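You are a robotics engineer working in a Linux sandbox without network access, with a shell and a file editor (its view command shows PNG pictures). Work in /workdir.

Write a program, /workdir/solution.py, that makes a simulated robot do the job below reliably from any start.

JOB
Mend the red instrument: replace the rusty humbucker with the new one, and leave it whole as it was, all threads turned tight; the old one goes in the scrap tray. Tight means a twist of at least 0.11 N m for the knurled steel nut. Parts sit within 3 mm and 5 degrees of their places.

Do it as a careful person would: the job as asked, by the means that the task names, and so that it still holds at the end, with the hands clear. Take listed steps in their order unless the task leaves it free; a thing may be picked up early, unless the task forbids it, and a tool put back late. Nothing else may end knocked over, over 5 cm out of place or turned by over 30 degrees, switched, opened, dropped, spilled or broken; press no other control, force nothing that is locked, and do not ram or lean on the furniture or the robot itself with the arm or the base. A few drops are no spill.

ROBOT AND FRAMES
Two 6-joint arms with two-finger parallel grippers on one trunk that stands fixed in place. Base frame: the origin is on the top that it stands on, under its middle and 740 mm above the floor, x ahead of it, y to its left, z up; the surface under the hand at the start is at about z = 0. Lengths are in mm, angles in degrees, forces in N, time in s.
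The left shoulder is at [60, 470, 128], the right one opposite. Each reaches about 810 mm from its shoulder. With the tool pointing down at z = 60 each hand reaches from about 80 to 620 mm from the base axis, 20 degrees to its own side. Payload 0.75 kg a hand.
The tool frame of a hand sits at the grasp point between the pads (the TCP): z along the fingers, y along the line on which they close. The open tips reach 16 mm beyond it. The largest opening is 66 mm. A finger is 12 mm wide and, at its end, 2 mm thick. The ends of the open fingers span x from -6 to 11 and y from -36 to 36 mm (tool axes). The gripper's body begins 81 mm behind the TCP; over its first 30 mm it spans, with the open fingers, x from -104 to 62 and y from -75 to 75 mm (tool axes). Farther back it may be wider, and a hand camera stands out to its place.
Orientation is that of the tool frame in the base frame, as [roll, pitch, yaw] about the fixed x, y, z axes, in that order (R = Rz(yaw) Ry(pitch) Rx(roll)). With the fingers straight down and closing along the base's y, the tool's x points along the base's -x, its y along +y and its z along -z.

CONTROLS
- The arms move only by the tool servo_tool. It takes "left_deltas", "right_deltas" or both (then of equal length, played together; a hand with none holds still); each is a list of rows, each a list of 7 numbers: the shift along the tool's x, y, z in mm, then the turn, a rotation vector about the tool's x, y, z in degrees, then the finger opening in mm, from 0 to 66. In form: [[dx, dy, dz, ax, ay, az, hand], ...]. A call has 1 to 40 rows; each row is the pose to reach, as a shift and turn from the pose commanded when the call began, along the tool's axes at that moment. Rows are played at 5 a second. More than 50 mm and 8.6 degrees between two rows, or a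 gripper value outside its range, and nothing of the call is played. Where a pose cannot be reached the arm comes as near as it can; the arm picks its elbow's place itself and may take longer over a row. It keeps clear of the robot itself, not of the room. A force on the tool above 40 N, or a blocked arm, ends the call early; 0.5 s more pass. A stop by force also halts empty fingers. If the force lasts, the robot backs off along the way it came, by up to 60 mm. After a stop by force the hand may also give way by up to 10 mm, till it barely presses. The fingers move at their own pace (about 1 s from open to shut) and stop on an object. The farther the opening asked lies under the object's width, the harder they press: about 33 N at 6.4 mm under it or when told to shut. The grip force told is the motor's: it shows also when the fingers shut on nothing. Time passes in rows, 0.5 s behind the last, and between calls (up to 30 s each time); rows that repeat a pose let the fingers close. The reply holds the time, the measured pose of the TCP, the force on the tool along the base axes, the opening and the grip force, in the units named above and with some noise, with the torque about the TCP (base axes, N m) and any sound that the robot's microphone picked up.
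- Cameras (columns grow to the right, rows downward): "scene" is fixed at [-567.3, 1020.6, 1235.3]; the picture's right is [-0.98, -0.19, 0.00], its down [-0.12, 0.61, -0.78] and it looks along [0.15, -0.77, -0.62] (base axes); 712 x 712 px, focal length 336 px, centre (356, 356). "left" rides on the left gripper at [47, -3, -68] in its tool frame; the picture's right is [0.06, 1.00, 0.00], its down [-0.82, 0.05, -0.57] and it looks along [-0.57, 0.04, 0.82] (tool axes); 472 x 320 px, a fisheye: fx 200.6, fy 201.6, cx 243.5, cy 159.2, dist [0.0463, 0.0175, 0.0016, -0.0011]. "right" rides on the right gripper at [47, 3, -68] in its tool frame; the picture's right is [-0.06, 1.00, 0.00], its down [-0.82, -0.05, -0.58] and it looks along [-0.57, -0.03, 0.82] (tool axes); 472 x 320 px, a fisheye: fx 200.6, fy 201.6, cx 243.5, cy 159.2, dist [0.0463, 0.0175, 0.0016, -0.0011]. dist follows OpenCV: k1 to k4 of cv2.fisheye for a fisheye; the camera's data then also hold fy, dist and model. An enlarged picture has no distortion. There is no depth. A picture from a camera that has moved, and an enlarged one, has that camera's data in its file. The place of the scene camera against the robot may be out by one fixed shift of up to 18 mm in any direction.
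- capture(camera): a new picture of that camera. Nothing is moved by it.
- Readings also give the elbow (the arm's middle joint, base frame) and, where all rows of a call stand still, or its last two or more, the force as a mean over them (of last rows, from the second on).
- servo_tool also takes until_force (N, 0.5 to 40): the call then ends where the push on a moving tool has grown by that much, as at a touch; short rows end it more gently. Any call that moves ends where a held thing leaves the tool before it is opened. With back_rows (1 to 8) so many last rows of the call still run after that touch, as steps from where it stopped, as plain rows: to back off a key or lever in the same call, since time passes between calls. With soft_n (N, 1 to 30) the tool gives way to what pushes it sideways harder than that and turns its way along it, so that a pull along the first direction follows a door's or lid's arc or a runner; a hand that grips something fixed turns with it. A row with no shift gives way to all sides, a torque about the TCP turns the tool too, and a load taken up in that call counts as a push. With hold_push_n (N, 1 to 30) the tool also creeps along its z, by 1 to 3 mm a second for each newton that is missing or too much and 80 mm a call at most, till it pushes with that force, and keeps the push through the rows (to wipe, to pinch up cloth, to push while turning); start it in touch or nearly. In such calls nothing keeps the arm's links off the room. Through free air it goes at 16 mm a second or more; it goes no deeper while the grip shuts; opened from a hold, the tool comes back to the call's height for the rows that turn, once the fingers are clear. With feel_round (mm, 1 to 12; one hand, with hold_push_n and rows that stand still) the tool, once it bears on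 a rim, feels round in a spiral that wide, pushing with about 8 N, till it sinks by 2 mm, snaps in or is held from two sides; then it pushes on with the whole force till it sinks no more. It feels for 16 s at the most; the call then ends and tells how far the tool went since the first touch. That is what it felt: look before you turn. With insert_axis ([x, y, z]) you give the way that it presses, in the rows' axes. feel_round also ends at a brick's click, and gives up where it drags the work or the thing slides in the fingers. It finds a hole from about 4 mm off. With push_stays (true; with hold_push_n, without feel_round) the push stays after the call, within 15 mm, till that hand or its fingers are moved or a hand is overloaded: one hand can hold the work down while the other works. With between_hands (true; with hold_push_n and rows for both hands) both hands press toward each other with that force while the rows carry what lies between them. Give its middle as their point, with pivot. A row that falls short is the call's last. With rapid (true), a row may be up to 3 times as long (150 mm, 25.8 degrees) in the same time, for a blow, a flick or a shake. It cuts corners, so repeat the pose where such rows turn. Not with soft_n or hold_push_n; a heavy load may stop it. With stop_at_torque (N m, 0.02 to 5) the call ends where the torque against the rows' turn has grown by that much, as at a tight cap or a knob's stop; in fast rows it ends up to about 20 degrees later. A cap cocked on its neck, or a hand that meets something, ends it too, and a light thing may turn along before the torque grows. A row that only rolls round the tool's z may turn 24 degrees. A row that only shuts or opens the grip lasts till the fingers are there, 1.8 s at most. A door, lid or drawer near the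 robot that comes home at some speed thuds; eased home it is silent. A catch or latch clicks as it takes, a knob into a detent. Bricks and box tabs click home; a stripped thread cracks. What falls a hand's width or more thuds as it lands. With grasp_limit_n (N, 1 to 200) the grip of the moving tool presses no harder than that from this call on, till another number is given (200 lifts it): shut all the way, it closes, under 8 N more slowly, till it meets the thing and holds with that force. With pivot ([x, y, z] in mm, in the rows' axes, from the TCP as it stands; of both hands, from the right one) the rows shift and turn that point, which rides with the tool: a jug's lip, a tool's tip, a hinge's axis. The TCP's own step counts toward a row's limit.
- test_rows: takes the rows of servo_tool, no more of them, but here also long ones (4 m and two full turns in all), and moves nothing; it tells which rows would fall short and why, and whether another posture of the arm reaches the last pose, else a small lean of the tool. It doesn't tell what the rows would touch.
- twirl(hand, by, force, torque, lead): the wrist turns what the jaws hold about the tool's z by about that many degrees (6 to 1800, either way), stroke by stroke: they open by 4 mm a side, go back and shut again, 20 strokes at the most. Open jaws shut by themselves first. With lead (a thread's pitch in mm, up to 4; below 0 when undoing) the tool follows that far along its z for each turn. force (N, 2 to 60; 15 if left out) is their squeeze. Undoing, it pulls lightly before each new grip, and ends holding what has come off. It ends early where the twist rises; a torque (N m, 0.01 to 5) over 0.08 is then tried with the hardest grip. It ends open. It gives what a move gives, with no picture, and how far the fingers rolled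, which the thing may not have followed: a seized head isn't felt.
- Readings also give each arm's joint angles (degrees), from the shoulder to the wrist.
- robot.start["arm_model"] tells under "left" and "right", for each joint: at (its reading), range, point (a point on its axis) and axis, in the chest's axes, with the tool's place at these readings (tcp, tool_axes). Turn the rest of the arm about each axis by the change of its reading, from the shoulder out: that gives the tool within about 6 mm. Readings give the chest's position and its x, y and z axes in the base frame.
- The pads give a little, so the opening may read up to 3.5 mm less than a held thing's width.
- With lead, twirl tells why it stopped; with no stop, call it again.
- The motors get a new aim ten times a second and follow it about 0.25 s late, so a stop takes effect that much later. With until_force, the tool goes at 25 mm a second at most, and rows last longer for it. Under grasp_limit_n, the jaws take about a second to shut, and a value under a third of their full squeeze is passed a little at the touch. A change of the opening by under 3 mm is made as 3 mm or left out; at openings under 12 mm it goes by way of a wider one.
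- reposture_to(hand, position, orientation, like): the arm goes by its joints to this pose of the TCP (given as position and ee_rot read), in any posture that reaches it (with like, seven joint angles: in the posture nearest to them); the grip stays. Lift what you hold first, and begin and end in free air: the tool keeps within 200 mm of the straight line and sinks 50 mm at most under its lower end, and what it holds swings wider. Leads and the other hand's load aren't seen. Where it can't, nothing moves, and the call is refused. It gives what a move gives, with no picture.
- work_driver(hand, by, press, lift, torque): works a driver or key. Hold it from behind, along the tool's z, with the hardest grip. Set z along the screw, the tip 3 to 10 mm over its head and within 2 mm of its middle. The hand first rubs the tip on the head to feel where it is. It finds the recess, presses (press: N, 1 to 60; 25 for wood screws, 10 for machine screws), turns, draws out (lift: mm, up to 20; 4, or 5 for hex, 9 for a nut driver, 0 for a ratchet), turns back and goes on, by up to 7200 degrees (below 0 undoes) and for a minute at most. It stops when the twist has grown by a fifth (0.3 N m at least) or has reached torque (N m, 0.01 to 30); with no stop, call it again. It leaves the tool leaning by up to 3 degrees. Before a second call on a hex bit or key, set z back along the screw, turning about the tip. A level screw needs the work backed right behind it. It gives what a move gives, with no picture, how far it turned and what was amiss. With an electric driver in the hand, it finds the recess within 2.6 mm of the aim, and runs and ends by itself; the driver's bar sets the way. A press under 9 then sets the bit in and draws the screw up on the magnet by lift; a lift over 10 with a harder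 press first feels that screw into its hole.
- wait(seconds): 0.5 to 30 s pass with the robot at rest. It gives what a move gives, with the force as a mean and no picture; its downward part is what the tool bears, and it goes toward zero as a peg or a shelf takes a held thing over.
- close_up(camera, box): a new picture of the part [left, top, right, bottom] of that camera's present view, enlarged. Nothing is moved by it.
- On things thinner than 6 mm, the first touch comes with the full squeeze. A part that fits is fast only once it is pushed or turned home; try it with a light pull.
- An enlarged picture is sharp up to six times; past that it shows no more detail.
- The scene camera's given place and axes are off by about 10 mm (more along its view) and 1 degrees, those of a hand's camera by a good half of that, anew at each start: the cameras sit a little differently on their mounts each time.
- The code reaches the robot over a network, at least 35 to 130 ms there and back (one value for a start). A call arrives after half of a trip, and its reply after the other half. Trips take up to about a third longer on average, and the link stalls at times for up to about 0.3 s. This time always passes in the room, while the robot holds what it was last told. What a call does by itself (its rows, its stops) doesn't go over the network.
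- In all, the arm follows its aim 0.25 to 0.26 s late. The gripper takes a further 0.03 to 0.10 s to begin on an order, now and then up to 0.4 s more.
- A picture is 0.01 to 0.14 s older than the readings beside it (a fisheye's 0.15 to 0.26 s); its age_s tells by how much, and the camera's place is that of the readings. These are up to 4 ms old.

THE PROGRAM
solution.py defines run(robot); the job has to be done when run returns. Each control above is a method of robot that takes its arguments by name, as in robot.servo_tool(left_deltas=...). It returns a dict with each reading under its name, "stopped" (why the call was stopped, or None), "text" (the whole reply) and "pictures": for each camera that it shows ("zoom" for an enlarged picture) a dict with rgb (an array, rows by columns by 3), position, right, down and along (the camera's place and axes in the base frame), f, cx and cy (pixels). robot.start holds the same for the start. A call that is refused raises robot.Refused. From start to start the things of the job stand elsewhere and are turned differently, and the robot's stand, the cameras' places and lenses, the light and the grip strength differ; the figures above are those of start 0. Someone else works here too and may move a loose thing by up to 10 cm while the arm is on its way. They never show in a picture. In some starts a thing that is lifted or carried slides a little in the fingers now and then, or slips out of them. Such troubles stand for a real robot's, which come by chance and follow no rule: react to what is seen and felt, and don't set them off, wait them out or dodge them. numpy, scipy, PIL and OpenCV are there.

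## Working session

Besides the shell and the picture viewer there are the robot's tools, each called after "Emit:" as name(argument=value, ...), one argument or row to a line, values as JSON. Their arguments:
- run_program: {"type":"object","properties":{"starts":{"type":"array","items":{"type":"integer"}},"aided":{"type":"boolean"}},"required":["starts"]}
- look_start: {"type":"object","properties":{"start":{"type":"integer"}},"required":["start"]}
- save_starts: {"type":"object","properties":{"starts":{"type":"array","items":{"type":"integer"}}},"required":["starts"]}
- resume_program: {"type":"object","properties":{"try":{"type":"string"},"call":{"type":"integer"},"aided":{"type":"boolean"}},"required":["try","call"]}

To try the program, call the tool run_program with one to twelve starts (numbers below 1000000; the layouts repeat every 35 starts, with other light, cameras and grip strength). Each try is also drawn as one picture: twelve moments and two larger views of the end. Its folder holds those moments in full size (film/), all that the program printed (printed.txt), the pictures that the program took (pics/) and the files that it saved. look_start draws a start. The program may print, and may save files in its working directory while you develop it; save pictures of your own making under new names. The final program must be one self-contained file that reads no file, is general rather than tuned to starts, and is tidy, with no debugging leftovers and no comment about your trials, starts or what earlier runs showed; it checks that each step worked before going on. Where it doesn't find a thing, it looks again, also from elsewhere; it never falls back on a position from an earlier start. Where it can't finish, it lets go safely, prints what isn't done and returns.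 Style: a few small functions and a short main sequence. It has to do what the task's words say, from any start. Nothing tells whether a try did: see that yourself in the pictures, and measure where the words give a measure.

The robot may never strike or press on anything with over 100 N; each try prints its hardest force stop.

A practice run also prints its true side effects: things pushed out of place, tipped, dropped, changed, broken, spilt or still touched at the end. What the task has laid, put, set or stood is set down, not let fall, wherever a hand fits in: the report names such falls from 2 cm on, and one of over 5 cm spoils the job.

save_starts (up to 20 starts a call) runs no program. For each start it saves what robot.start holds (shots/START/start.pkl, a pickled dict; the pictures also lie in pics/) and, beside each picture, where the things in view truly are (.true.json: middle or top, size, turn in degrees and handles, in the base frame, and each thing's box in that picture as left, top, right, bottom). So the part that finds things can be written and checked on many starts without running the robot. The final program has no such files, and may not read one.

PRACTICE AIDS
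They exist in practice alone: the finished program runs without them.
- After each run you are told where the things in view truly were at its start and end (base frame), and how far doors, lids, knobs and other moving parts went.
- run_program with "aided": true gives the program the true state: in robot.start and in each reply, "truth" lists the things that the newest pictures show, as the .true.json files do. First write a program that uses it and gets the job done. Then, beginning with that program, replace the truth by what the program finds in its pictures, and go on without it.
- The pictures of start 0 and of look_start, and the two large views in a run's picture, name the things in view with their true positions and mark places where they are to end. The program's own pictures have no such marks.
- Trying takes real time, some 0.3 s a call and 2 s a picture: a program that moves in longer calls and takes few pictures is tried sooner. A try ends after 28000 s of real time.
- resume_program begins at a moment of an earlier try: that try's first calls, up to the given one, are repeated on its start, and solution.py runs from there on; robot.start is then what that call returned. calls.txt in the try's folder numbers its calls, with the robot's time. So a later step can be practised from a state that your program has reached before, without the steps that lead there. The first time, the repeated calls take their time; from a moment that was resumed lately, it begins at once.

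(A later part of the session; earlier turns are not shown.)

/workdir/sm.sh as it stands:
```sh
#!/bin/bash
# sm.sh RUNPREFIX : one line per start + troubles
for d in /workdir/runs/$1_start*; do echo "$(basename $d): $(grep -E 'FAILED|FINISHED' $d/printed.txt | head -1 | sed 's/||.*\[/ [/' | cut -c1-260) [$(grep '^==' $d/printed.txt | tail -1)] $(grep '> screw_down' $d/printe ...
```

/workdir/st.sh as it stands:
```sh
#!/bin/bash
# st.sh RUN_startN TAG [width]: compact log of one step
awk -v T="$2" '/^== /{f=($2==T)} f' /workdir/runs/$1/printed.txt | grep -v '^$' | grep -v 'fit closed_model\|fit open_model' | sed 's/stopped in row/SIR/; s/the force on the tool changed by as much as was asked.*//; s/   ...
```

Emit:
run_program(
  starts=[110,111,112,113,114,115,116,117,118,119,120,121],
)

```text
start 110: the program ran to its end; ended at 1472 s after 1153 calls; force stops 0; side effects: none; picture: runs/054_start110/film.png
truly, at the start (base frame, mm): new humbucker middle [272.0, -349.0, 14.0], turned -124.0 degrees; scratch plate middle [349.0, 17.0, 58.0], turned -90.0 degrees; knurled steel nut middle [277.0, 65.0, 56.0], turned -90.0 degrees; knurled steel nut middle [270.0, 15.0, 56.0], turned -90.0 degrees; knurled steel nut middle [266.0, -33.0, 56.0], turned -90.0 degrees; dome knob middle [277.0, 65.0, 71.0], turned -90.0 degrees; dome knob middle [270.0, 15.0, 71.0], turned -90.0 degrees; rusty humbucker middle [366.0, -13.0, 50.0], turned -90.0 degrees; scrap tray top [410.0, -416.0, 4.0], turned -94.0 degrees; bass tuner middle [204.0, 440.0, 28.0], turned -88.0 degrees; bass neck middle [415.0, 566.0, 13.0], turned -90.0 degrees; bass tuner middle [201.0, 555.0, 28.0], turned -94.0 degrees; bass tuner middle [202.0, 325.0, 28.0], turned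 -92.0 degrees; bass tuner middle [204.0, 670.0, 28.0], turned -87.0 degrees; scrap tray middle [410.0, -416.0, 15.0], turned -94.0 degrees; leaflet middle [610.0, -142.0, 133.0], turned -93.0 degrees
truly, at the end (base frame, mm): new humbucker middle [366.0, -12.0, 50.0], turned -90.0 degrees; scratch plate middle [350.0, 17.0, 58.0], turned -90.0 degrees; knurled steel nut middle [277.0, 65.0, 56.0], turned -83.0 degrees; knurled steel nut middle [270.0, 15.0, 56.0], turned -147.0 degrees; knurled steel nut middle [266.0, -33.0, 56.0], turned -108.0 degrees; dome knob middle [277.0, 65.0, 71.0], turned -90.0 degrees; dome knob middle [270.0, 15.0, 71.0], turned -35.0 degrees; rusty humbucker middle [405.0, -409.0, 18.0], turned 178.0 degrees; scrap tray top [410.0, -416.0, 4.0], turned -94.0 degrees; bass tuner middle [202.0, 325.0, 28.0], turned -92.0 degrees; scrap tray middle [410.0, -416.0, 15.0], turned -94.0 degrees; bass tuner middle [204.0, 440.0, 28.0], turned -88.0 degrees; leaflet middle [610.0, -142.0, 133.0], turned -93.0 degrees; bass neck middle [415.0, 566.0, 13.0], turned -90.0 degrees; bass tuner middle [201.0, 555.0, 28.0], turned -94.0 degrees; folded teal t-shirt middle [324.0, -648.0, 31.0], turned -89.0 degrees

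start 111: the program ran to its end; ended at 864 s after 575 calls; force stops 0; side effects: scratch plate is still touched; picture: runs/054_start111/film.png
truly, at the start (base frame, mm): new humbucker middle [273.0, -289.0, 14.0], turned 98.0 degrees; scratch plate middle [349.0, 17.0, 58.0], turned -90.0 degrees; knurled steel nut middle [277.0, 65.0, 56.0], turned -90.0 degrees; knurled steel nut middle [270.0, 15.0, 56.0], turned -90.0 degrees; knurled steel nut middle [266.0, -33.0, 56.0], turned -90.0 degrees; dome knob middle [277.0, 65.0, 71.0], turned -90.0 degrees; dome knob middle [270.0, 15.0, 71.0], turned -90.0 degrees; rusty humbucker middle [366.0, -13.0, 50.0], turned -90.0 degrees; scrap tray top [363.0, -426.0, 4.0], turned -88.0 degrees; scrap tray middle [363.0, -426.0, 15.0], turned -88.0 degrees; leaflet middle [617.0, -192.0, 133.0], turned -93.0 degrees; bass tuner middle [202.0, 325.0, 28.0], turned -92.0 degrees; folded teal t-shirt middle [324.0, -648.0, 31.0], turned -89.0 degrees
truly, at the end (base frame, mm): new humbucker middle [273.0, -289.0, 14.0], turned 98.0 degrees; scratch plate middle [313.0, 221.0, 121.0], turned -90.0 degrees; knurled steel nut middle [202.0, 216.0, 4.0], turned -56.0 degrees; dome knob middle [246.0, 178.0, 9.0], turned -89.0 degrees; dome knob middle [228.0, 131.0, 9.0], turned -90.0 degrees; rusty humbucker middle [371.0, -426.0, 18.0], turned -179.0 degrees; scrap tray top [364.0, -426.0, 4.0], turned -88.0 degrees; scrap tray middle [364.0, -426.0, 15.0], turned -88.0 degrees; bass tuner middle [202.0, 325.0, 28.0], turned -92.0 degrees; folded teal t-shirt middle [324.0, -648.0, 31.0], turned -89.0 degrees; folded teal t-shirt middle [327.0, -644.0, 10.0], turned -91.0 degrees; bass tuner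 middle [204.0, 440.0, 28.0], turned -88.0 degrees; bass neck middle [415.0, 566.0, 13.0], turned -90.0 degrees; leaflet middle [617.0, -192.0, 133.0], turned -93.0 degrees; bass tuner middle [201.0, 555.0, 28.0], turned -94.0 degrees

start 112: the program ran to its end; ended at 1524 s after 1253 calls; force stops 0; side effects: none; picture: runs/054_start112/film.png
truly, at the start (base frame, mm): new humbucker middle [124.0, -293.0, 14.0], turned 105.0 degrees; scratch plate middle [349.0, 17.0, 58.0], turned -90.0 degrees; knurled steel nut middle [277.0, 65.0, 56.0], turned -90.0 degrees; knurled steel nut middle [270.0, 15.0, 56.0], turned -90.0 degrees; knurled steel nut middle [266.0, -33.0, 56.0], turned -90.0 degrees; dome knob middle [277.0, 65.0, 71.0], turned -90.0 degrees; dome knob middle [270.0, 15.0, 71.0], turned -90.0 degrees; rusty humbucker middle [366.0, -13.0, 50.0], turned -90.0 degrees; scrap tray top [527.0, -414.0, 4.0], turned -91.0 degrees; leaflet middle [610.0, -68.0, 133.0], turned -90.0 degrees; scrap tray middle [527.0, -414.0, 15.0], turned -91.0 degrees; folded teal t-shirt middle [324.0, -648.0, 31.0], turned -89.0 degrees; bass tuner middle [202.0, 325.0, 28.0], turned -92.0 degrees; folded teal t-shirt middle [327.0, -644.0, 10.0], turned -91.0 degrees
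truly, at the end (base frame, mm): new humbucker middle [366.0, -13.0, 50.0], turned 90.0 degrees; scratch plate middle [350.0, 16.0, 58.0], turned -90.0 degrees; knurled steel nut middle [277.0, 65.0, 56.0], turned -127.0 degrees; knurled steel nut middle [270.0, 15.0, 56.0], turned -99.0 degrees; knurled steel nut middle [266.0, -33.0, 56.0], turned 172.0 degrees; dome knob middle [277.0, 65.0, 71.0], turned -36.0 degrees; dome knob middle [270.0, 15.0, 71.0], turned -34.0 degrees; rusty humbucker middle [512.0, -414.0, 18.0], turned 178.0 degrees; scrap tray top [527.0, -414.0, 4.0], turned -91.0 degrees; bass tuner middle [202.0, 325.0, 28.0], turned -92.0 degrees; bass tuner middle [204.0, 440.0, 28.0], turned -88.0 degrees; scrap tray middle [527.0, -414.0, 15.0], turned -91.0 degrees; bass neck middle [415.0, 566.0, 13.0], turned -90.0 degrees; bass tuner middle [201.0, 555.0, 28.0], turned -94.0 degrees; leaflet middle [610.0, -68.0, 133.0], turned -90.0 degrees; folded teal t-shirt middle [324.0, -648.0, 31.0], turned -89.0 degrees

start 113: the program ran to its end; ended at 1529 s after 1158 calls; force stops 0; side effects: none; picture: runs/054_start113/film.png
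truly, at the start (base frame, mm): new humbucker middle [77.0, -312.0, 14.0], turned -51.0 degrees; scratch plate middle [349.0, 17.0, 58.0], turned -90.0 degrees; knurled steel nut middle [277.0, 65.0, 56.0], turned -90.0 degrees; knurled steel nut middle [270.0, 15.0, 56.0], turned -90.0 degrees; knurled steel nut middle [266.0, -33.0, 56.0], turned -90.0 degrees; dome knob middle [277.0, 65.0, 71.0], turned -90.0 degrees; dome knob middle [270.0, 15.0, 71.0], turned -90.0 degrees; rusty humbucker middle [366.0, -13.0, 50.0], turned -90.0 degrees; scrap tray top [362.0, -382.0, 4.0], turned -111.0 degrees; scrap tray middle [362.0, -382.0, 15.0], turned -111.0 degrees; leaflet middle [622.0, -113.0, 133.0], turned -89.0 degrees; bass tuner middle [202.0, 325.0, 28.0], turned -92.0 degrees
truly, at the end (base frame, mm): new humbucker middle [366.0, -13.0, 50.0], turned -90.0 degrees; scratch plate middle [350.0, 16.0, 58.0], turned -90.0 degrees; knurled steel nut middle [277.0, 65.0, 56.0], turned -123.0 degrees; knurled steel nut middle [270.0, 15.0, 56.0], turned -89.0 degrees; knurled steel nut middle [266.0, -33.0, 56.0], turned -91.0 degrees; dome knob middle [277.0, 65.0, 71.0], turned -89.0 degrees; dome knob middle [270.0, 15.0, 71.0], turned -95.0 degrees; rusty humbucker middle [347.0, -381.0, 18.0], turned 157.0 degrees; scrap tray top [362.0, -382.0, 4.0], turned -111.0 degrees; scrap tray middle [362.0, -382.0, 15.0], turned -111.0 degrees; bass tuner middle [202.0, 325.0, 28.0], turned -92.0 degrees; bass tuner middle [204.0, 440.0, 28.0], turned -88.0 degrees; bass neck middle [415.0, 566.0, 13.0], turned -90.0 degrees; leaflet middle [622.0, -113.0, 133.0], turned -89.0 degrees; bass tuner middle [201.0, 555.0, 28.0], turned -94.0 degrees; folded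 teal t-shirt middle [324.0, -648.0, 31.0], turned -89.0 degrees

start 114: the program ran to its end; ended at 1359 s after 1079 calls; force stops 0; side effects: none; picture: runs/054_start114/film.png
truly, at the start (base frame, mm): new humbucker middle [193.0, -332.0, 14.0], turned -2.0 degrees; scratch plate middle [349.0, 17.0, 58.0], turned -90.0 degrees; knurled steel nut middle [277.0, 65.0, 56.0], turned -90.0 degrees; knurled steel nut middle [270.0, 15.0, 56.0], turned -90.0 degrees; knurled steel nut middle [266.0, -33.0, 56.0], turned -90.0 degrees; dome knob middle [277.0, 65.0, 71.0], turned -90.0 degrees; dome knob middle [270.0, 15.0, 71.0], turned -90.0 degrees; rusty humbucker middle [366.0, -13.0, 50.0], turned -90.0 degrees; scrap tray top [357.0, -387.0, 4.0], turned -83.0 degrees; scrap tray middle [357.0, -387.0, 15.0], turned -83.0 degrees; leaflet middle [610.0, -165.0, 133.0], turned -95.0 degrees; bass tuner middle [202.0, 325.0, 28.0], turned -92.0 degrees
truly, at the end (base frame, mm): new humbucker middle [366.0, -13.0, 50.0], turned -90.0 degrees; scratch plate middle [350.0, 17.0, 58.0], turned -90.0 degrees; knurled steel nut middle [277.0, 65.0, 56.0], turned -94.0 degrees; knurled steel nut middle [270.0, 15.0, 56.0], turned -76.0 degrees; knurled steel nut middle [266.0, -33.0, 56.0], turned -75.0 degrees; dome knob middle [277.0, 65.0, 71.0], turned -94.0 degrees; dome knob middle [270.0, 15.0, 71.0], turned -91.0 degrees; rusty humbucker middle [344.0, -393.0, 18.0], turned -173.0 degrees; scrap tray top [357.0, -387.0, 4.0], turned -83.0 degrees; scrap tray middle [357.0, -387.0, 15.0], turned -83.0 degrees; bass tuner middle [202.0, 325.0, 28.0], turned -92.0 degrees; bass tuner middle [204.0, 440.0, 28.0], turned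 -88.0 degrees; leaflet middle [610.0, -165.0, 133.0], turned -95.0 degrees; bass neck middle [415.0, 566.0, 13.0], turned -90.0 degrees; bass tuner middle [201.0, 555.0, 28.0], turned -94.0 degrees; folded teal t-shirt middle [324.0, -648.0, 31.0], turned -89.0 degrees

start 115: the program ran to its end; ended at 1486 s after 1122 calls; force stops 0; side effects: none; picture: runs/054_start115/film.png
truly, at the start (base frame, mm): new humbucker middle [190.0, -351.0, 14.0], turned -70.0 degrees; scratch plate middle [349.0, 17.0, 58.0], turned -90.0 degrees; knurled steel nut middle [277.0, 65.0, 56.0], turned -90.0 degrees; knurled steel nut middle [270.0, 15.0, 56.0], turned -90.0 degrees; knurled steel nut middle [266.0, -33.0, 56.0], turned -90.0 degrees; dome knob middle [277.0, 65.0, 71.0], turned -90.0 degrees; dome knob middle [270.0, 15.0, 71.0], turned -90.0 degrees; rusty humbucker middle [366.0, -13.0, 50.0], turned -90.0 degrees; scrap tray top [377.0, -357.0, 4.0], turned -100.0 degrees; scrap tray middle [377.0, -357.0, 15.0], turned -100.0 degrees; bass tuner middle [202.0, 325.0, 28.0], turned -92.0 degrees; leaflet middle [608.0, -133.0, 133.0], turned -89.0 degrees
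truly, at the end (base frame, mm): new humbucker middle [366.0, -14.0, 50.0], turned -90.0 degrees; scratch plate middle [349.0, 16.0, 58.0], turned -91.0 degrees; knurled steel nut middle [277.0, 65.0, 56.0], turned -135.0 degrees; knurled steel nut middle [270.0, 15.0, 56.0], turned -86.0 degrees; knurled steel nut middle [266.0, -33.0, 56.0], turned -106.0 degrees; dome knob middle [277.0, 65.0, 71.0], turned -98.0 degrees; dome knob middle [270.0, 15.0, 71.0], turned -108.0 degrees; rusty humbucker middle [370.0, -350.0, 18.0], turned 171.0 degrees; scrap tray top [377.0, -356.0, 4.0], turned -100.0 degrees; scrap tray middle [377.0, -356.0, 15.0], turned -100.0 degrees; bass tuner middle [202.0, 325.0, 28.0], turned -92.0 degrees; bass tuner middle [204.0, 440.0, 28.0], turned -88.0 degrees; leaflet middle [608.0, -133.0, 133.0], turned -89.0 degrees; bass neck middle [415.0, 566.0, 13.0], turned -90.0 degrees; bass tuner middle [201.0, 555.0, 28.0], turned -94.0 degrees; folded teal t-shirt middle [324.0, -648.0, 31.0], turned -89.0 degrees

start 116: the program ran to its end; ended at 1438 s after 1183 calls; force stops 0; side effects: none; picture: runs/054_start116/film.png
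truly, at the start (base frame, mm): new humbucker middle [215.0, -429.0, 14.0], turned 29.0 degrees; scratch plate middle [349.0, 17.0, 58.0], turned -90.0 degrees; knurled steel nut middle [277.0, 65.0, 56.0], turned -90.0 degrees; knurled steel nut middle [270.0, 15.0, 56.0], turned -90.0 degrees; knurled steel nut middle [266.0, -33.0, 56.0], turned -90.0 degrees; dome knob middle [277.0, 65.0, 71.0], turned -90.0 degrees; dome knob middle [270.0, 15.0, 71.0], turned -90.0 degrees; rusty humbucker middle [366.0, -13.0, 50.0], turned -90.0 degrees; scrap tray top [500.0, -393.0, 4.0], turned -92.0 degrees; bass tuner middle [204.0, 440.0, 28.0], turned -88.0 degrees; bass neck middle [415.0, 566.0, 13.0], turned -90.0 degrees; bass tuner middle [201.0, 555.0, 28.0], turned -94.0 degrees; bass tuner middle [202.0, 325.0, 28.0], turned -92.0 degrees; scrap tray middle [500.0, -393.0, 15.0], turned -92.0 degrees; bass tuner middle [204.0, 670.0, 28.0], turned -87.0 degrees; folded teal t-shirt middle [324.0, -648.0, 31.0], turned -89.0 degrees
truly, at the end (base frame, mm): new humbucker middle [365.0, -13.0, 50.0], turned 90.0 degrees; scratch plate middle [349.0, 17.0, 58.0], turned -90.0 degrees; knurled steel nut middle [277.0, 65.0, 56.0], turned -104.0 degrees; knurled steel nut middle [270.0, 15.0, 56.0], turned -142.0 degrees; knurled steel nut middle [266.0, -33.0, 56.0], turned -108.0 degrees; dome knob middle [277.0, 65.0, 71.0], turned -90.0 degrees; dome knob middle [270.0, 15.0, 71.0], turned -91.0 degrees; rusty humbucker middle [493.0, -388.0, 18.0], turned 179.0 degrees; scrap tray top [500.0, -393.0, 4.0], turned -92.0 degrees; bass tuner middle [202.0, 325.0, 28.0], turned -92.0 degrees; bass tuner middle [204.0, 440.0, 28.0], turned -88.0 degrees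; scrap tray middle [500.0, -393.0, 15.0], turned -92.0 degrees; bass neck middle [415.0, 566.0, 13.0], turned -90.0 degrees; bass tuner middle [201.0, 555.0, 28.0], turned -94.0 degrees; leaflet middle [603.0, -25.0, 133.0], turned -89.0 degrees; folded teal t-shirt middle [324.0, -648.0, 31.0], turned -89.0 degrees

start 117: the program ran to its end; ended at 1436 s after 1107 calls; force stops 0; side effects: none; picture: runs/054_start117/film.png
truly, at the start (base frame, mm): new humbucker middle [214.0, -367.0, 14.0], turned -77.0 degrees; scratch plate middle [349.0, 17.0, 58.0], turned -90.0 degrees; knurled steel nut middle [266.0, -33.0, 56.0], turned -90.0 degrees; dome knob middle [277.0, 65.0, 71.0], turned -90.0 degrees; dome knob middle [270.0, 15.0, 71.0], turned -90.0 degrees; rusty humbucker middle [366.0, -13.0, 50.0], turned -90.0 degrees; scrap tray top [378.0, -353.0, 4.0], turned -67.0 degrees; scrap tray middle [378.0, -353.0, 15.0], turned -67.0 degrees; leaflet middle [618.0, -163.0, 133.0], turned -86.0 degrees; folded teal t-shirt middle [324.0, -648.0, 31.0], turned -89.0 degrees; folded teal t-shirt middle [327.0, -644.0, 10.0], turned -91.0 degrees; bass tuner middle [202.0, 325.0, 28.0], turned -92.0 degrees
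truly, at the end (base frame, mm): new humbucker middle [366.0, -13.0, 50.0], turned -90.0 degrees; scratch plate middle [349.0, 16.0, 58.0], turned -91.0 degrees; knurled steel nut middle [277.0, 65.0, 56.0], turned -88.0 degrees; knurled steel nut middle [270.0, 15.0, 56.0], turned -69.0 degrees; knurled steel nut middle [266.0, -33.0, 56.0], turned -93.0 degrees; dome knob middle [277.0, 65.0, 71.0], turned -94.0 degrees; dome knob middle [270.0, 15.0, 71.0], turned -32.0 degrees; rusty humbucker middle [368.0, -356.0, 18.0], turned -156.0 degrees; scrap tray top [378.0, -353.0, 4.0], turned -67.0 degrees; scrap tray middle [378.0, -353.0, 15.0], turned -67.0 degrees; bass tuner middle [202.0, 325.0, 28.0], turned -92.0 degrees; bass tuner middle [204.0, 440.0, 28.0], turned -88.0 degrees; leaflet middle [618.0, -163.0, 133.0], turned -86.0 degrees; bass neck middle [415.0, 566.0, 13.0], turned -90.0 degrees; bass tuner middle [201.0, 555.0, 28.0], turned -94.0 degrees; folded teal t-shirt middle [324.0, -648.0, 31.0], turned -89.0 degrees

start 118: the program ran to its end; ended at 1370 s after 1106 calls; force stops 0; side effects: none; picture: runs/054_start118/film.png
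truly, at the start (base frame, mm): new humbucker middle [294.0, -349.0, 14.0], turned 15.0 degrees; scratch plate middle [349.0, 17.0, 58.0], turned -90.0 degrees; knurled steel nut middle [277.0, 65.0, 56.0], turned -90.0 degrees; knurled steel nut middle [270.0, 15.0, 56.0], turned -90.0 degrees; knurled steel nut middle [266.0, -33.0, 56.0], turned -90.0 degrees; dome knob middle [277.0, 65.0, 71.0], turned -90.0 degrees; dome knob middle [270.0, 15.0, 71.0], turned -90.0 degrees; rusty humbucker middle [366.0, -13.0, 50.0], turned -90.0 degrees; scrap tray top [431.0, -416.0, 4.0], turned -88.0 degrees; scrap tray middle [431.0, -416.0, 15.0], turned -88.0 degrees; leaflet middle [597.0, -64.0, 133.0], turned -87.0 degrees; bass tuner middle [202.0, 325.0, 28.0], turned -92.0 degrees
truly, at the end (base frame, mm): new humbucker middle [366.0, -13.0, 50.0], turned 90.0 degrees; scratch plate middle [349.0, 16.0, 58.0], turned -90.0 degrees; knurled steel nut middle [277.0, 65.0, 56.0], turned -96.0 degrees; knurled steel nut middle [270.0, 15.0, 56.0], turned -74.0 degrees; knurled steel nut middle [266.0, -33.0, 57.0], turned 107.0 degrees; dome knob middle [277.0, 65.0, 71.0], turned -93.0 degrees; dome knob middle [270.0, 15.0, 71.0], turned -96.0 degrees; rusty humbucker middle [423.0, -415.0, 18.0], turned -178.0 degrees; scrap tray top [432.0, -416.0, 4.0], turned -88.0 degrees; bass tuner middle [202.0, 325.0, 28.0], turned -92.0 degrees; scrap tray middle [432.0, -416.0, 15.0], turned -88.0 degrees; bass tuner middle [204.0, 440.0, 28.0], turned -88.0 degrees; bass neck middle [415.0, 566.0, 13.0], turned -90.0 degrees; bass tuner middle [201.0, 555.0, 28.0], turned -94.0 degrees; leaflet middle [597.0, -64.0, 133.0], turned -87.0 degrees; folded teal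 t-shirt middle [324.0, -648.0, 31.0], turned -89.0 degrees

start 119: the program ran to its end; ended at 1444 s after 1132 calls; force stops 0; side effects: none; picture: runs/054_start119/film.png
truly, at the start (base frame, mm): new humbucker middle [197.0, -245.0, 14.0], turned -88.0 degrees; scratch plate middle [349.0, 17.0, 58.0], turned -90.0 degrees; knurled steel nut middle [277.0, 65.0, 56.0], turned -90.0 degrees; knurled steel nut middle [270.0, 15.0, 56.0], turned -90.0 degrees; knurled steel nut middle [266.0, -33.0, 56.0], turned -90.0 degrees; dome knob middle [277.0, 65.0, 71.0], turned -90.0 degrees; dome knob middle [270.0, 15.0, 71.0], turned -90.0 degrees; rusty humbucker middle [366.0, -13.0, 50.0], turned -90.0 degrees; scrap tray top [368.0, -344.0, 4.0], turned -68.0 degrees; scrap tray middle [368.0, -344.0, 15.0], turned -68.0 degrees; leaflet middle [628.0, -214.0, 133.0], turned -92.0 degrees; bass tuner middle [202.0, 325.0, 28.0], turned -92.0 degrees
truly, at the end (base frame, mm): new humbucker middle [365.0, -13.0, 50.0], turned -90.0 degrees; scratch plate middle [350.0, 16.0, 58.0], turned -90.0 degrees; knurled steel nut middle [277.0, 65.0, 56.0], turned -161.0 degrees; knurled steel nut middle [270.0, 15.0, 56.0], turned -161.0 degrees; knurled steel nut middle [266.0, -33.0, 56.0], turned -150.0 degrees; dome knob middle [277.0, 65.0, 71.0], turned -90.0 degrees; dome knob middle [270.0, 15.0, 71.0], turned -90.0 degrees; rusty humbucker middle [358.0, -352.0, 18.0], turned -159.0 degrees; scrap tray top [368.0, -344.0, 4.0], turned -68.0 degrees; scrap tray middle [368.0, -344.0, 15.0], turned -68.0 degrees; bass tuner middle [202.0, 325.0, 28.0], turned -92.0 degrees; bass tuner middle [204.0, 440.0, 28.0], turned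 -88.0 degrees; leaflet middle [628.0, -214.0, 133.0], turned -92.0 degrees; bass neck middle [415.0, 566.0, 13.0], turned -90.0 degrees; folded teal t-shirt middle [324.0, -648.0, 31.0], turned -89.0 degrees; folded teal t-shirt middle [327.0, -644.0, 10.0], turned -91.0 degrees

start 120: the program ran to its end; ended at 1455 s after 1162 calls; force stops 0; side effects: none; picture: runs/054_start120/film.png
truly, at the start (base frame, mm): new humbucker middle [86.0, -244.0, 14.0], turned -84.0 degrees; scratch plate middle [349.0, 17.0, 58.0], turned -90.0 degrees; knurled steel nut middle [277.0, 65.0, 56.0], turned -90.0 degrees; knurled steel nut middle [270.0, 15.0, 56.0], turned -90.0 degrees; knurled steel nut middle [266.0, -33.0, 56.0], turned -90.0 degrees; dome knob middle [277.0, 65.0, 71.0], turned -90.0 degrees; dome knob middle [270.0, 15.0, 71.0], turned -90.0 degrees; rusty humbucker middle [366.0, -13.0, 50.0], turned -90.0 degrees; scrap tray top [361.0, -364.0, 4.0], turned -97.0 degrees; scrap tray middle [361.0, -364.0, 15.0], turned -97.0 degrees; leaflet middle [629.0, -167.0, 133.0], turned -90.0 degrees; bass tuner middle [202.0, 325.0, 28.0], turned -92.0 degrees
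truly, at the end (base frame, mm): new humbucker middle [366.0, -14.0, 50.0], turned -90.0 degrees; scratch plate middle [349.0, 16.0, 58.0], turned -91.0 degrees; knurled steel nut middle [277.0, 65.0, 56.0], turned -132.0 degrees; knurled steel nut middle [270.0, 15.0, 56.0], turned -150.0 degrees; knurled steel nut middle [266.0, -33.0, 56.0], turned -98.0 degrees; dome knob middle [277.0, 65.0, 71.0], turned -94.0 degrees; dome knob middle [270.0, 15.0, 71.0], turned 2.0 degrees; rusty humbucker middle [346.0, -362.0, 18.0], turned 171.0 degrees; scrap tray top [361.0, -364.0, 4.0], turned -97.0 degrees; scrap tray middle [361.0, -364.0, 15.0], turned -97.0 degrees; bass tuner middle [202.0, 325.0, 28.0], turned -92.0 degrees; bass tuner middle [204.0, 440.0, 28.0], turned -88.0 degrees; leaflet middle [629.0, -167.0, 133.0], turned -90.0 degrees; bass neck middle [415.0, 566.0, 13.0], turned -90.0 degrees; bass tuner middle [201.0, 555.0, 28.0], turned -94.0 degrees; folded teal t-shirt middle [324.0, -648.0, 31.0], turned -89.0 degrees

start 121: the program ran to its end; ended at 1591 s after 1285 calls; force stops 0; side effects: none; picture: runs/054_start121/film.png
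truly, at the start (base frame, mm): new humbucker middle [286.0, -292.0, 14.0], turned -54.0 degrees; scratch plate middle [349.0, 17.0, 58.0], turned -90.0 degrees; knurled steel nut middle [266.0, -33.0, 56.0], turned -90.0 degrees; dome knob middle [277.0, 65.0, 71.0], turned -90.0 degrees; dome knob middle [270.0, 15.0, 71.0], turned -90.0 degrees; rusty humbucker middle [366.0, -13.0, 50.0], turned -90.0 degrees; scrap tray top [374.0, -421.0, 4.0], turned -96.0 degrees; scrap tray middle [374.0, -421.0, 15.0], turned -96.0 degrees; leaflet middle [598.0, -184.0, 133.0], turned -89.0 degrees; bass tuner middle [202.0, 325.0, 28.0], turned -92.0 degrees; folded teal t-shirt middle [324.0, -648.0, 31.0], turned -89.0 degrees; folded teal t-shirt middle [327.0, -644.0, 10.0], turned -91.0 degrees
truly, at the end (base frame, mm): new humbucker middle [366.0, -13.0, 50.0], turned -90.0 degrees; scratch plate middle [350.0, 16.0, 58.0], turned -90.0 degrees; knurled steel nut middle [277.0, 65.0, 56.0], turned -16.0 degrees; knurled steel nut middle [270.0, 15.0, 56.0], turned 35.0 degrees; knurled steel nut middle [266.0, -33.0, 56.0], turned -75.0 degrees; dome knob middle [277.0, 65.0, 71.0], turned -94.0 degrees; dome knob middle [270.0, 15.0, 71.0], turned -90.0 degrees; rusty humbucker middle [364.0, -419.0, 18.0], turned 174.0 degrees; scrap tray top [374.0, -421.0, 4.0], turned -96.0 degrees; bass tuner middle [202.0, 325.0, 28.0], turned -92.0 degrees; scrap tray middle [374.0, -421.0, 15.0], turned -96.0 degrees; bass tuner middle [204.0, 440.0, 28.0], turned -88.0 degrees; leaflet middle [598.0, -184.0, 133.0], turned -89.0 degrees; bass neck middle [415.0, 566.0, 13.0], turned -90.0 degrees; bass tuner middle [201.0, 555.0, 28.0], turned -94.0 degrees; folded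 teal t-shirt middle [324.0, -648.0, 31.0], turned -89.0 degrees
```

```bash
cd /workdir; ./sm.sh 054; ./st.sh 054_start111 new | tail -30
```

```text
054_start110: FINISHED [== clear call 1145] 0.190 0.185 0.210  2 snaps 
054_start111: FAILED scrap the right hand does not get hold of the rusty humbucker  ['run', 'carry_out', 'scrap_rusty', 'handle'] [== scrap call 396]  0 snaps 
 scrap found [367.5 -16.6 35.5 -0.5 0.9] mid [368. -17. 48.] true []
 scrap found [ 378.2 -433.2 -0.8 -89.5 0.6] mid [ 378. -433. 12.] true []
 scrap  rusty humbucker lies out of the right hand's reach
 scrap found [ 378.4 -433.5 -0.9 -89.5 0.9] mid [ 378. -433. 12.] true []
 scrap  rusty humbucker lies out of the right hand's reach
 scrap found [ 378.5 -433.2 -0.7 -89.5 0.6] mid [ 378. -433. 12.] true []
 scrap  rusty humbucker lies out of the right hand's reach
 scrap found [ 378.1 -433.3 -0.7 -89.3 0.6] mid [ 378. -433. 12.] true []
 scrap  rusty humbucker lies out of the right hand's reach
 scrap Beginning the step again: the right hand does not get hold of the rusty humbucker
 scrap  rusty humbucker lies out of the right hand's reach
 scrap found [ 378.4 -433.2 -0.8 -89.6 0.5] mid [ 378. -433. 12.] true []
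 scrap  rusty humbucker lies out of the right hand's reach
 scrap found [ 378.3 -432.9 -0.4 -89.5 0.2] mid [ 378. -433. 13.] true []
 scrap  rusty humbucker lies out of the right hand's reach
 scrap found [ 378.6 -433. -0.4 -89.1 0.9] mid [ 378. -433. 13.] true []
 scrap  rusty humbucker lies out of the right hand's reach
 scrap found [ 378.7 -432.9 -0.6 -89.4 0.4] mid [ 379. -433. 12.] true []
 scrap  rusty humbucker lies out of the right hand's reach
 scrap found [ 378.7 -432.9 -0.7 -269.4 0.6] mid [ 379. -433. 12.] true []
 scrap  rusty humbucker lies out of the right hand's reach
 scrap Beginning the step again: the right hand does not get hold of the rusty humbucker
 scrap  rusty humbucker lies out of the right hand's reach
 scrap found [ 378.7 -433.1 -0.4 -269.2 0.6] mid [ 379. -433. 13.] true []
 scrap  rusty humbucker lies out of the right hand's reach
 scrap found [ 372.3 -424.2 -1. -269. 0.6] mid [ 372. -424. 12.] true []
 scrap  rusty humbucker lies out of the right hand's reach
 scrap found [ 372.5 -423.9 -1.2 -269.1 0.6] mid [ 372. -424. 12.] true []
 scrap  rusty humbucker lies out of the right hand's reach
 scrap found [ 372.5 -423.1 -2.1 -269. 0.8] mid [ 372. -423. 11.] true []
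 scrap  rusty humbucker lies out of the right hand's reach
 scrap found [ 372.8 -423.2 -2.3 -269.2 0.7] mid [ 373. -423. 11.] true []
 scrap  rusty humbucker lies out of the right hand's reach
 scrap Beginning the step again: the right hand does not get hold of the rusty humbucker
 scrap  rusty humbucker lies out of the right hand's reach
 scrap found [ 372.6 -423.6 -1.7 -269.1 0.5] mid [ 373. -424. 11.] true []
 scrap  rusty humbucker lies out of the right hand's reach
 scrap found [ 372.6 -423.5 -1.7 -269.1 0.7] mid [ 373. -424. 11.] true []
 scrap  rusty humbucker lies out of the right hand's reach
 scrap found [ 372.6 -423.4 -1.9 -269.1 0.7] mid [ 373. -424. 11.] true []
 scrap  rusty humbucker lies out of the right hand's reach
 scrap found [ 372.6 -423.5 -1.8 -269.1 0.7] mid [ 373. -424. 11.] true []
 scrap  rusty humbucker lies out of the right hand's reach
 scrap found [ 372.8 -423.5 -1.9 -269.1 0.6] mid [ 373. -424. 11.] true []
 scrap  rusty humbucker lies out of the right hand's reach
054_start112: FINISHED [== clear call 1245] 0.185 0.200 0.205  2 snaps 
 nut2  nut is not where it was
 nut2 found [166.3 280.7 5. 1.9 0.6] mid [166. 281. 9.] true []
054_start113: FINISHED [== clear call 1150] 0.185 0.195 0.185  2 snaps 
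054_start114: FINISHED [== clear call 1071] 0.190 0.195 0.215  2 snaps 
054_start115: FINISHED [== clear call 1114] 0.200 0.195 0.195  2 snaps 
054_start116: FINISHED [== clear call 1175] 0.190 0.190 0.190  2 snaps 
054_start117: FINISHED [== clear call 1099] 0.205 0.215 0.200  2 snaps 
054_start118: FINISHED [== clear call 1098] 0.200 0.190 0.150  2 snaps 
054_start119: FINISHED [== clear call 1124] 0.205 0.195 0.200  2 snaps 
054_start120: FINISHED [== clear call 1154] 0.195 0.190 0.190  2 snaps 
054_start121: FINISHED [== clear call 1277] 0.200 0.205 0.200  2 snaps 
 nut1 found [289.8 154.2 2. 13.7 1.7] mid [290. 154. 6.] true []
```

```bash
cd /workdir && ./st.sh 054_start111 scrap 190| grep -v 'home_in' | head -60
```

```text
== scrap call 396
 > choose_grasp [367.3 -16.8 36. -0.2 0. ] [0. 0. 0. 0. 0. 0.] 49.4
 r travel [367.3 -16.8 136. ] miss [ 1.7 -0.8 6.3] [ 0.7 -0.4 -0.3] gap 49.0 c398 
 > tune right sag [ 0.09 -1.12 -0.65 0.04 0.03 -0.01] friction [0.09 0.78 0.34 0.13 0.18 0.22]
 r travel [367.3 -16.8 129.5] miss [ 0.7 -0.6 1.8] [ 0.1 0. -0.1] gap 49.0 c404 
 > fix True [ 2.16 -5.57 -4.06 -2.59 -1.71 1.54]
 fit rusty_model #[72] share 0.94 ev 7.3 d [-0.19 -0.28 0.39] [0.15 0.55 0.01]
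 r travel [367.5 -17.2 86.4] miss [ 1.6 -1.6 -1.4] [-0.3 -0. -0.5] gap 49.0 c408 
 > fix True [ 3.05 -6.78 -4.59 -2.48 -0.85 1.77]
 fit rusty_model #[75] share 0.93 ev 7.1 d [ 0.06 -0.76 -0.58] [ 0.14 0.82 -0.01]
 r feel [367.7 -18. 69.3] miss [1.5 0. 2. ] [ 0.1 -0.1 -0.1] gap 49.0 c412 
 r grip at [367.3 -18.7 68.2] j6 -56.8 F [-3.7, -4.5, 1.3] Tz -0.03 gap 37.2 c414 
Trying again: the rusty humbucker slipped out of the fingers
 r grip at [367.3 -18.3 99.4] j6 -57.0 F [-3.8, -5.7, -2.4] Tz -0.04 gap 11.0 c417 
 r release [368.4 -18.1 139.4] miss [-0. -0.6 1.1] [ 0.2 -0.1 -0. ] gap 11.0 c418 
 r travel [368.4 -17.5 138.3] miss [ 0. 0.1 -0.5] [-0. 0. 0.1] gap 66.1 c419 
 > fix True [ 3.13 -4.97 -4.89 -2.75 -1.01 1.39]
  (best ev #[78]:7.8 #[79]:7.8)
 > search rusty humbucker [367.5 -16.6 35.5 -0.5 0.9] mid [368. -17. 48.] true []
 > choose_grasp [367.5 -16.6 35.5 -0.5 0.9] [-0. 0. 0. 0. 0. -0.] 49.4
 r travel [369. -16.4 129. ] miss [ 0.2 -0.4 0.3] [0. 0.1 0.2] gap 49.0 c425 
 > fix True [ 2.92 -5.34 -4.56 -2.73 -1.13 1.48]
 fit rusty_model #[82] share 0.94 ev 7.3 d [-0.1 -0.05 0.41] [0. 0.02 0.09]
 r travel [368.2 -16.6 85.9] miss [ 0.2 -1.7 -1.4] [-0.1 -0.1 -0.1] gap 49.0 c429 
 > fix True [ 2.88 -6.84 -5.64 -2.82 -1.19 1.76]
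 fit rusty_model #[85] share 0.93 ev 7.0 d [ 0.27 -1.28 -0.78] [ 0.09 0.09 -0.11]
 r feel [368.3 -17.9 68.6] miss [ 0.5 -0.8 -3.1] [-0. 0.2 -0. ] gap 49.0 c433 
 r grip at [367.4 -17.6 68.9] j6 -57.1 F [0.2, 0.2, 0.4] Tz -0.03 gap 37.2 c435 
 r take [367.4 -17.6 98.9] miss [0.3 0.5 4.4] [ 0.4 -0.3 0.3] gap 37.2 c436 
 fit rusty_model #[86] share 0.92 ev 6.7 d [0.41 0.01 0.18] [-0.05 -0.29 0.18]
 > see_held True [-1.28 -0.03 0.1 0.04 -0.12 -0.18]
 r rise [367.1 -18.1 136. ] miss [-0.3 0. 1.6] [-0.1 0.1 -0.2] gap 37.2 c438 
 r travel [ 364.8 -432.6 136. ] miss [ 1.3 -0.7 -5.8] [ 0.1 0.9 -0.1] gap 37.2 c439 
 > tune right sag [-0.03 -0.57 -0.7 0.01 0.18 -0.01] friction [0.18 0.62 0.34 0.12 0.21 0.14]
 r travel [ 364.8 -432.6 136. ] miss [-0.2 0.4 1. ] [-0.2 -0.1 0.1] gap 37.2 c445 
 fit tray_model #[87] share 1.00 ev 5.4 d [-5.36 0.86 -1.82] [ 0.03 -2.06 -0.65]
 r travel [ 358.7 -431.6 60.9] miss [-0.8 -0.1 -0.5] [0.1 0. 0.1] gap 37.2 c447 
Trying again: the rusty humbucker slipped out of the fingers
 r grip at [ 359.3 -431.7 42.3] j6 -96.4 F [-0.3, -0.2, 0.4] Tz 0.01 gap 11.0 c450 
 r release [ 358. -431.5 82.2] miss [-0.2 1. -0.7] [0.1 0.2 0. ] gap 11.0 c451 
 r rise [ 358.2 -432.4 136. ] miss [ 0.1 -0.4 -0.2] [-0.1 -0. -0. ] gap 11.0 c452 
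 r travel [ 358.1 -432. 136.2] miss [ 0.2 0. -0.3] [-0. -0.1 0.1] gap 65.7 c453 
 > fix False [ 2.88 -6.84 -5.64 -2.82 -1.19 1.76]
  (best ev #[90]:7.8 #[91]:7.8)
 > search rusty humbucker [ 378.2 -433.2 -0.8 -89.5 0.6] mid [ 378. -433. 12.] true []
Trying again: the rusty humbucker lies out of the right hand's reach
 r travel [ 358.3 -432.4 136.7] miss [-0. -0.4 -0.7] [-0.1 0.1 -0.1] gap 65.7 c458 
 > fix False [ 2.88 -6.84 -5.64 -2.82 -1.19 1.76]
  (best ev #[94]:7.8 #[95]:7.8)
 > search rusty humbucker [ 378.4 -433.5 -0.9 -89.5 0.9] mid [ 378. -433. 12.] true []
Trying again: the rusty humbucker lies out of the right hand's reach
 r travel [ 358.9 -432.6 137.8] miss [ 0. -0.7 -0.6] [-0. 0. 0.] gap 65.7 c463 
 > fix False [ 2.88 -6.84 -5.64 -2.82 -1.19 1.76]
  (best ev #[98]:7.8 #[99]:7.8)
 > search rusty humbucker [ 378.5 -433.2 -0.7 -89.5 0.6] mid [ 378. -433. 12.] true []
Trying again: the rusty humbucker lies out of the right hand's reach
 r travel [ 359.5 -432.5 138.5] miss [ 0. -0.5 -0.8] [-0.1 -0. 0.1] gap 65.7 c468 
 > fix False [ 2.88 -6.84 -5.64 -2.82 -1.19 1.76]
  (best ev #[102]:7.8 #[103]:7.8)
 > search rusty humbucker [ 378.1 -433.3 -0.7 -89.3 0.6] mid [ 378. -433. 12.] true []
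```

```bash
cd /workdir && ./st.sh 054_start118 nut2 120 | awk '/ press at /{f=1} f' | grep -v 'home_in\| fit ' | sed 's/F \[.*\] Tz/Tz/; s/^ l //; s/ gap.* c/ c/' | awk '{printf "%s | ", $0; if(NR%3==0)print ""}' | cut -c1-200; cat q9.py
```

```text
press at [269.5 -30.1 75.6] j6 67.1 Tz -0.04 c858  |  > see_held True [ 0.63 0.04 0.15 0.61 0.66 -1.19] | grip at [269.1 -30.2 75.4] j6 67.1 Tz -0.03 c860  | 
roll at [269.4 -30.2 75.3] j6 164.6 Tz -0.01 c861  | grip at [268.3 -29.8 72.8] j6 164.7 Tz 0.02 c863  | roll at [268.1 -29.9 71.8] j6 -164.5 Tz 0.01 c864  | 
grip at [268. -29.5 71.2] j6 -164.6 Tz -0.01 c865  | roll at [269.4 -33.3 76.3] j6 164.3 Tz 0.0 c872  | grip at [268.5 -30.9 73. ] j6 164.3 Tz 0.01 c875  | 
roll at [268.9 -30.7 72.5] j6 -164.4 Tz 0.01 c876  | grip at [269. -31. 72.4] j6 -164.8 Tz -0.03 c877  | roll at [267.8 -29.8 71.4] j6 164.7 Tz 0.01 c878  | 
grip at [268.3 -31. 74. ] j6 164.8 Tz -0.04 c885  | roll at [268.7 -30.9 73.2] j6 -164.4 Tz 0.01 c886  | grip at [268.7 -30.9 73.2] j6 -164.5 Tz 0.0 c887  | 
roll at [268.5 -30.9 73.3] j6 165.0 Tz 0.03 c888  | grip at [268.3 -31. 73.3] j6 165.1 Tz 0.0 c889  | roll at [268.7 -30.9 72.5] j6 -164.3 Tz 0.01 c890  | 
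grip at [268.8 -31.2 72.5] j6 -164.4 Tz -0.01 c891  | roll at [269. -31. 72.3] j6 164.9 Tz -0.01 c892  | grip at [268.5 -31.2 72. ] j6 165.0 Tz -0.05 c893  | 
roll at [268.9 -31. 71.3] j6 -164.2 Tz 0.03 c894  | grip at [268.9 -31. 71.2] j6 -164.5 Tz 0.01 c895  | roll at [268.4 -31. 71.3] j6 164.7 Tz 0.0 c896  | 
grip at [268.2 -29.4 69.1] j6 164.5 Tz -0.02 c905  | roll at [268.3 -29.4 69.1] j6 152.9 Tz 0.02 c906  | roll at [268.5 -29.4 69.1] j6 141.6 Tz 0.02 c907  | 
roll at [268.6 -29.5 69.1] j6 130.2 Tz 0.02 c908  | roll at [268.7 -29.5 69.1] j6 118.7 Tz 0.04 c909  | roll at [268.9 -29.6 68.7] j6 107.5 Tz 0.0 c910  | 
roll at [269. -29.8 68.7] j6 96.2 Tz 0.04 c911  | roll at [269. -29.9 68.7] j6 84.8 Tz 0.01 c912  | roll at [269.1 -30.1 68.7] j6 73.5 Tz 0.04 c913  | 
roll at [269.2 -30.3 68.7] j6 62.1 Tz 0.02 c914  | roll at [269.2 -30.4 68.6] j6 50.7 Tz 0.03 c915  | roll at [269.1 -30.6 68.6] j6 39.3 Tz 0.04 c916  | 
roll at [269. -30.7 68.6] j6 27.8 Tz 0.0 c917  | roll at [268.9 -30.8 68.6] j6 16.5 Tz 0.01 c918  | roll at [268.7 -30.7 68.7] j6 5.2 Tz 0.03 c919  | 
roll at [268.5 -30.8 68.7] j6 -6.2 Tz 0.03 c920  | roll at [268.4 -30.8 68.7] j6 -17.6 Tz 0.03 c921  | roll at [268.2 -30.8 68.7] j6 -29.0 Tz 0.04 c922  | 
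roll at [268. -31.1 68.8] j6 -40.4 Tz 0.04 c923  | roll at [267.9 -31. 68.8] j6 -52.0 Tz 0.01 c924  | roll at [267.8 -30.9 68.8] j6 -62.9 Tz 0.11 c925  | 
roll at [267.7 -30.9 68.8] j6 -66.1 Tz 0.08 c926  | roll at [267.7 -30.8 68.8] j6 -69.2 Tz 0.09 c927  | roll at [267.7 -30.8 68.9] j6 -72.4 Tz 0.07 c928  | 
roll at [267.7 -30.7 68.9] j6 -75.2 Tz 0.11 c929  | roll at [267.7 -30.7 68.9] j6 -78.0 Tz 0.2 c930  | roll at [267.6 -30.7 68.9] j6 -80.8 Tz 0.15 c931  | 
roll at [267.6 -30.6 68.9] j6 -83.5 Tz 0.12 c932  | roll at [267.6 -30.6 68.9] j6 -86.2 Tz 0.14 c933  | roll at [267.6 -30.6 68.9] j6 -89.0 Tz 0.15 c934  | 
roll at [267.4 -30.3 68.9] j6 -91.4 Tz 0.18 c935  | roll at [267.4 -30.3 68.9] j6 -94.2 Tz 0.12 c936  | roll at [267.4 -30.3 68.9] j6 -97.1 Tz 0.14 c937  | 
roll at [267.4 -30.2 68.9] j6 -100.2 Tz 0.11 c938  | roll at [267.4 -30.2 68.9] j6 -103.0 Tz 0.11 c939  | roll at [267.4 -30.2 68.9] j6 -105.7 Tz 0.15 c940  | 
roll at [267.4 -30.1 68.9] j6 -108.5 Tz 0.11 c941  | roll at [267.4 -30.1 68.9] j6 -111.5 Tz 0.15 c942  | roll at [267.4 -30. 68.9] j6 -114.5 Tz 0.16 c943  | 
roll at [267.5 -30. 68.9] j6 -117.7 Tz 0.08 c944  | roll at [267.5 -30. 68.9] j6 -120.6 Tz 0.1 c945  | roll at [267.5 -29.9 68.9] j6 -123.8 Tz 0.1 c946  | 
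roll at [267.5 -29.9 68.9] j6 -127.2 Tz 0.08 c947  | roll at [267.5 -29.9 68.9] j6 -130.5 Tz 0.09 c948  | roll at [267.5 -29.8 68.9] j6 -133.7 Tz 0.09 c949  | 
roll at [267.5 -29.8 68.9] j6 -137.0 Tz 0.1 c950  | roll at [267.6 -29.8 68.9] j6 -140.1 Tz 0.06 c951  | roll at [267.6 -29.8 68.9] j6 -143.4 Tz 0.08 c952  | 
roll at [267.7 -29.7 68.7] j6 -146.5 Tz 0.1 c953  | roll at [267.7 -29.7 68.7] j6 -149.9 Tz 0.06 c954  | roll at [267.8 -29.7 68.7] j6 -153.0 Tz 0.05 c955  | 
grip at [270.2 -28.5 68.7] j6 -153.0 Tz 0.0 c956  | roll at [268. -29.5 70.2] j6 164.8 Tz -0.02 c960  | grip at [268.1 -29.5 70.3] j6 165.0 Tz 0.01 c961  | 
roll at [268.2 -29.5 70.3] j6 161.7 Tz 0.06 c962  | roll at [268.2 -29.5 70.3] j6 158.1 Tz 0.02 c963  | roll at [268.4 -29.5 70.3] j6 146.6 Tz 0.01 c964  | 
roll at [268.6 -29.5 70.2] j6 135.1 Tz 0.04 c965  |  > screw_down 0.150 | grip at [268.8 -30. 70.2] j6 135.0 Tz -0.03 c967  | 
release [269. -30.1 110.2] miss [-0.4 1.4 2. ] [-0.1 -0.1 -0. ] c968  | roll at [268.9 -31.8 108.2] j6 67.5 Tz 0.0 c969  |  > fix True [ 0.72 0.65 -1.92 -0.56 -0.43 1.03] | 
 > check_seated nut [ 0.45 0.39 -0.32 0.63 1.82 -0.3 ] | 
"""q9.py RUN [tags]: last fine strokes of screw_down: j6, Tz, nut axis in tool frame"""
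import pickle,sys,glob,re,numpy as np
from numpy.linalg import inv
np.set_printoptions(precision=2,suppress=True,linewidth=220)
for d in sorted(glob.glob('runs/'+sys.argv[1]+'*')):
    M=pickle.load(open(d+'/moves.pkl','rb'))
    for tag in sys.argv[2:] or ('nut0','nut1','nut2'):
        m=[k for k in M if k['tag']==tag]
        idx=[i for i,k in enumerate(m) if k['by']=='roll' and k['T'][2]>0.085 and i and abs(k['q'][5]-m[i-1]['q'][5])<14]
        if not idx: continue
        a=idx[0]-2;b=idx[-1]+2
        s=[k for k in m[a:b] if k['by']=='roll']
        p0=s[0]['read']
        print(d[5:],tag,'j6 %.0f'%s[0]['q'][5])
        print('   T ',np.array([k['T'][2] for k in s]))
        print('   dj',-np.diff([k['q'][5] for k in s],prepend=s[0]['q'][5]).round(1))
        print('   x ',np.cumsum([0]+[(inv(a['read'])@b['read'])[0,3] for a,b in zip(s,s[1:])]).round(1))
        print('   y ',np.cumsum([0]+[(inv(a['read'])@b['read'])[1,3] for a,b in zip(s,s[1:])]).round(1))
```

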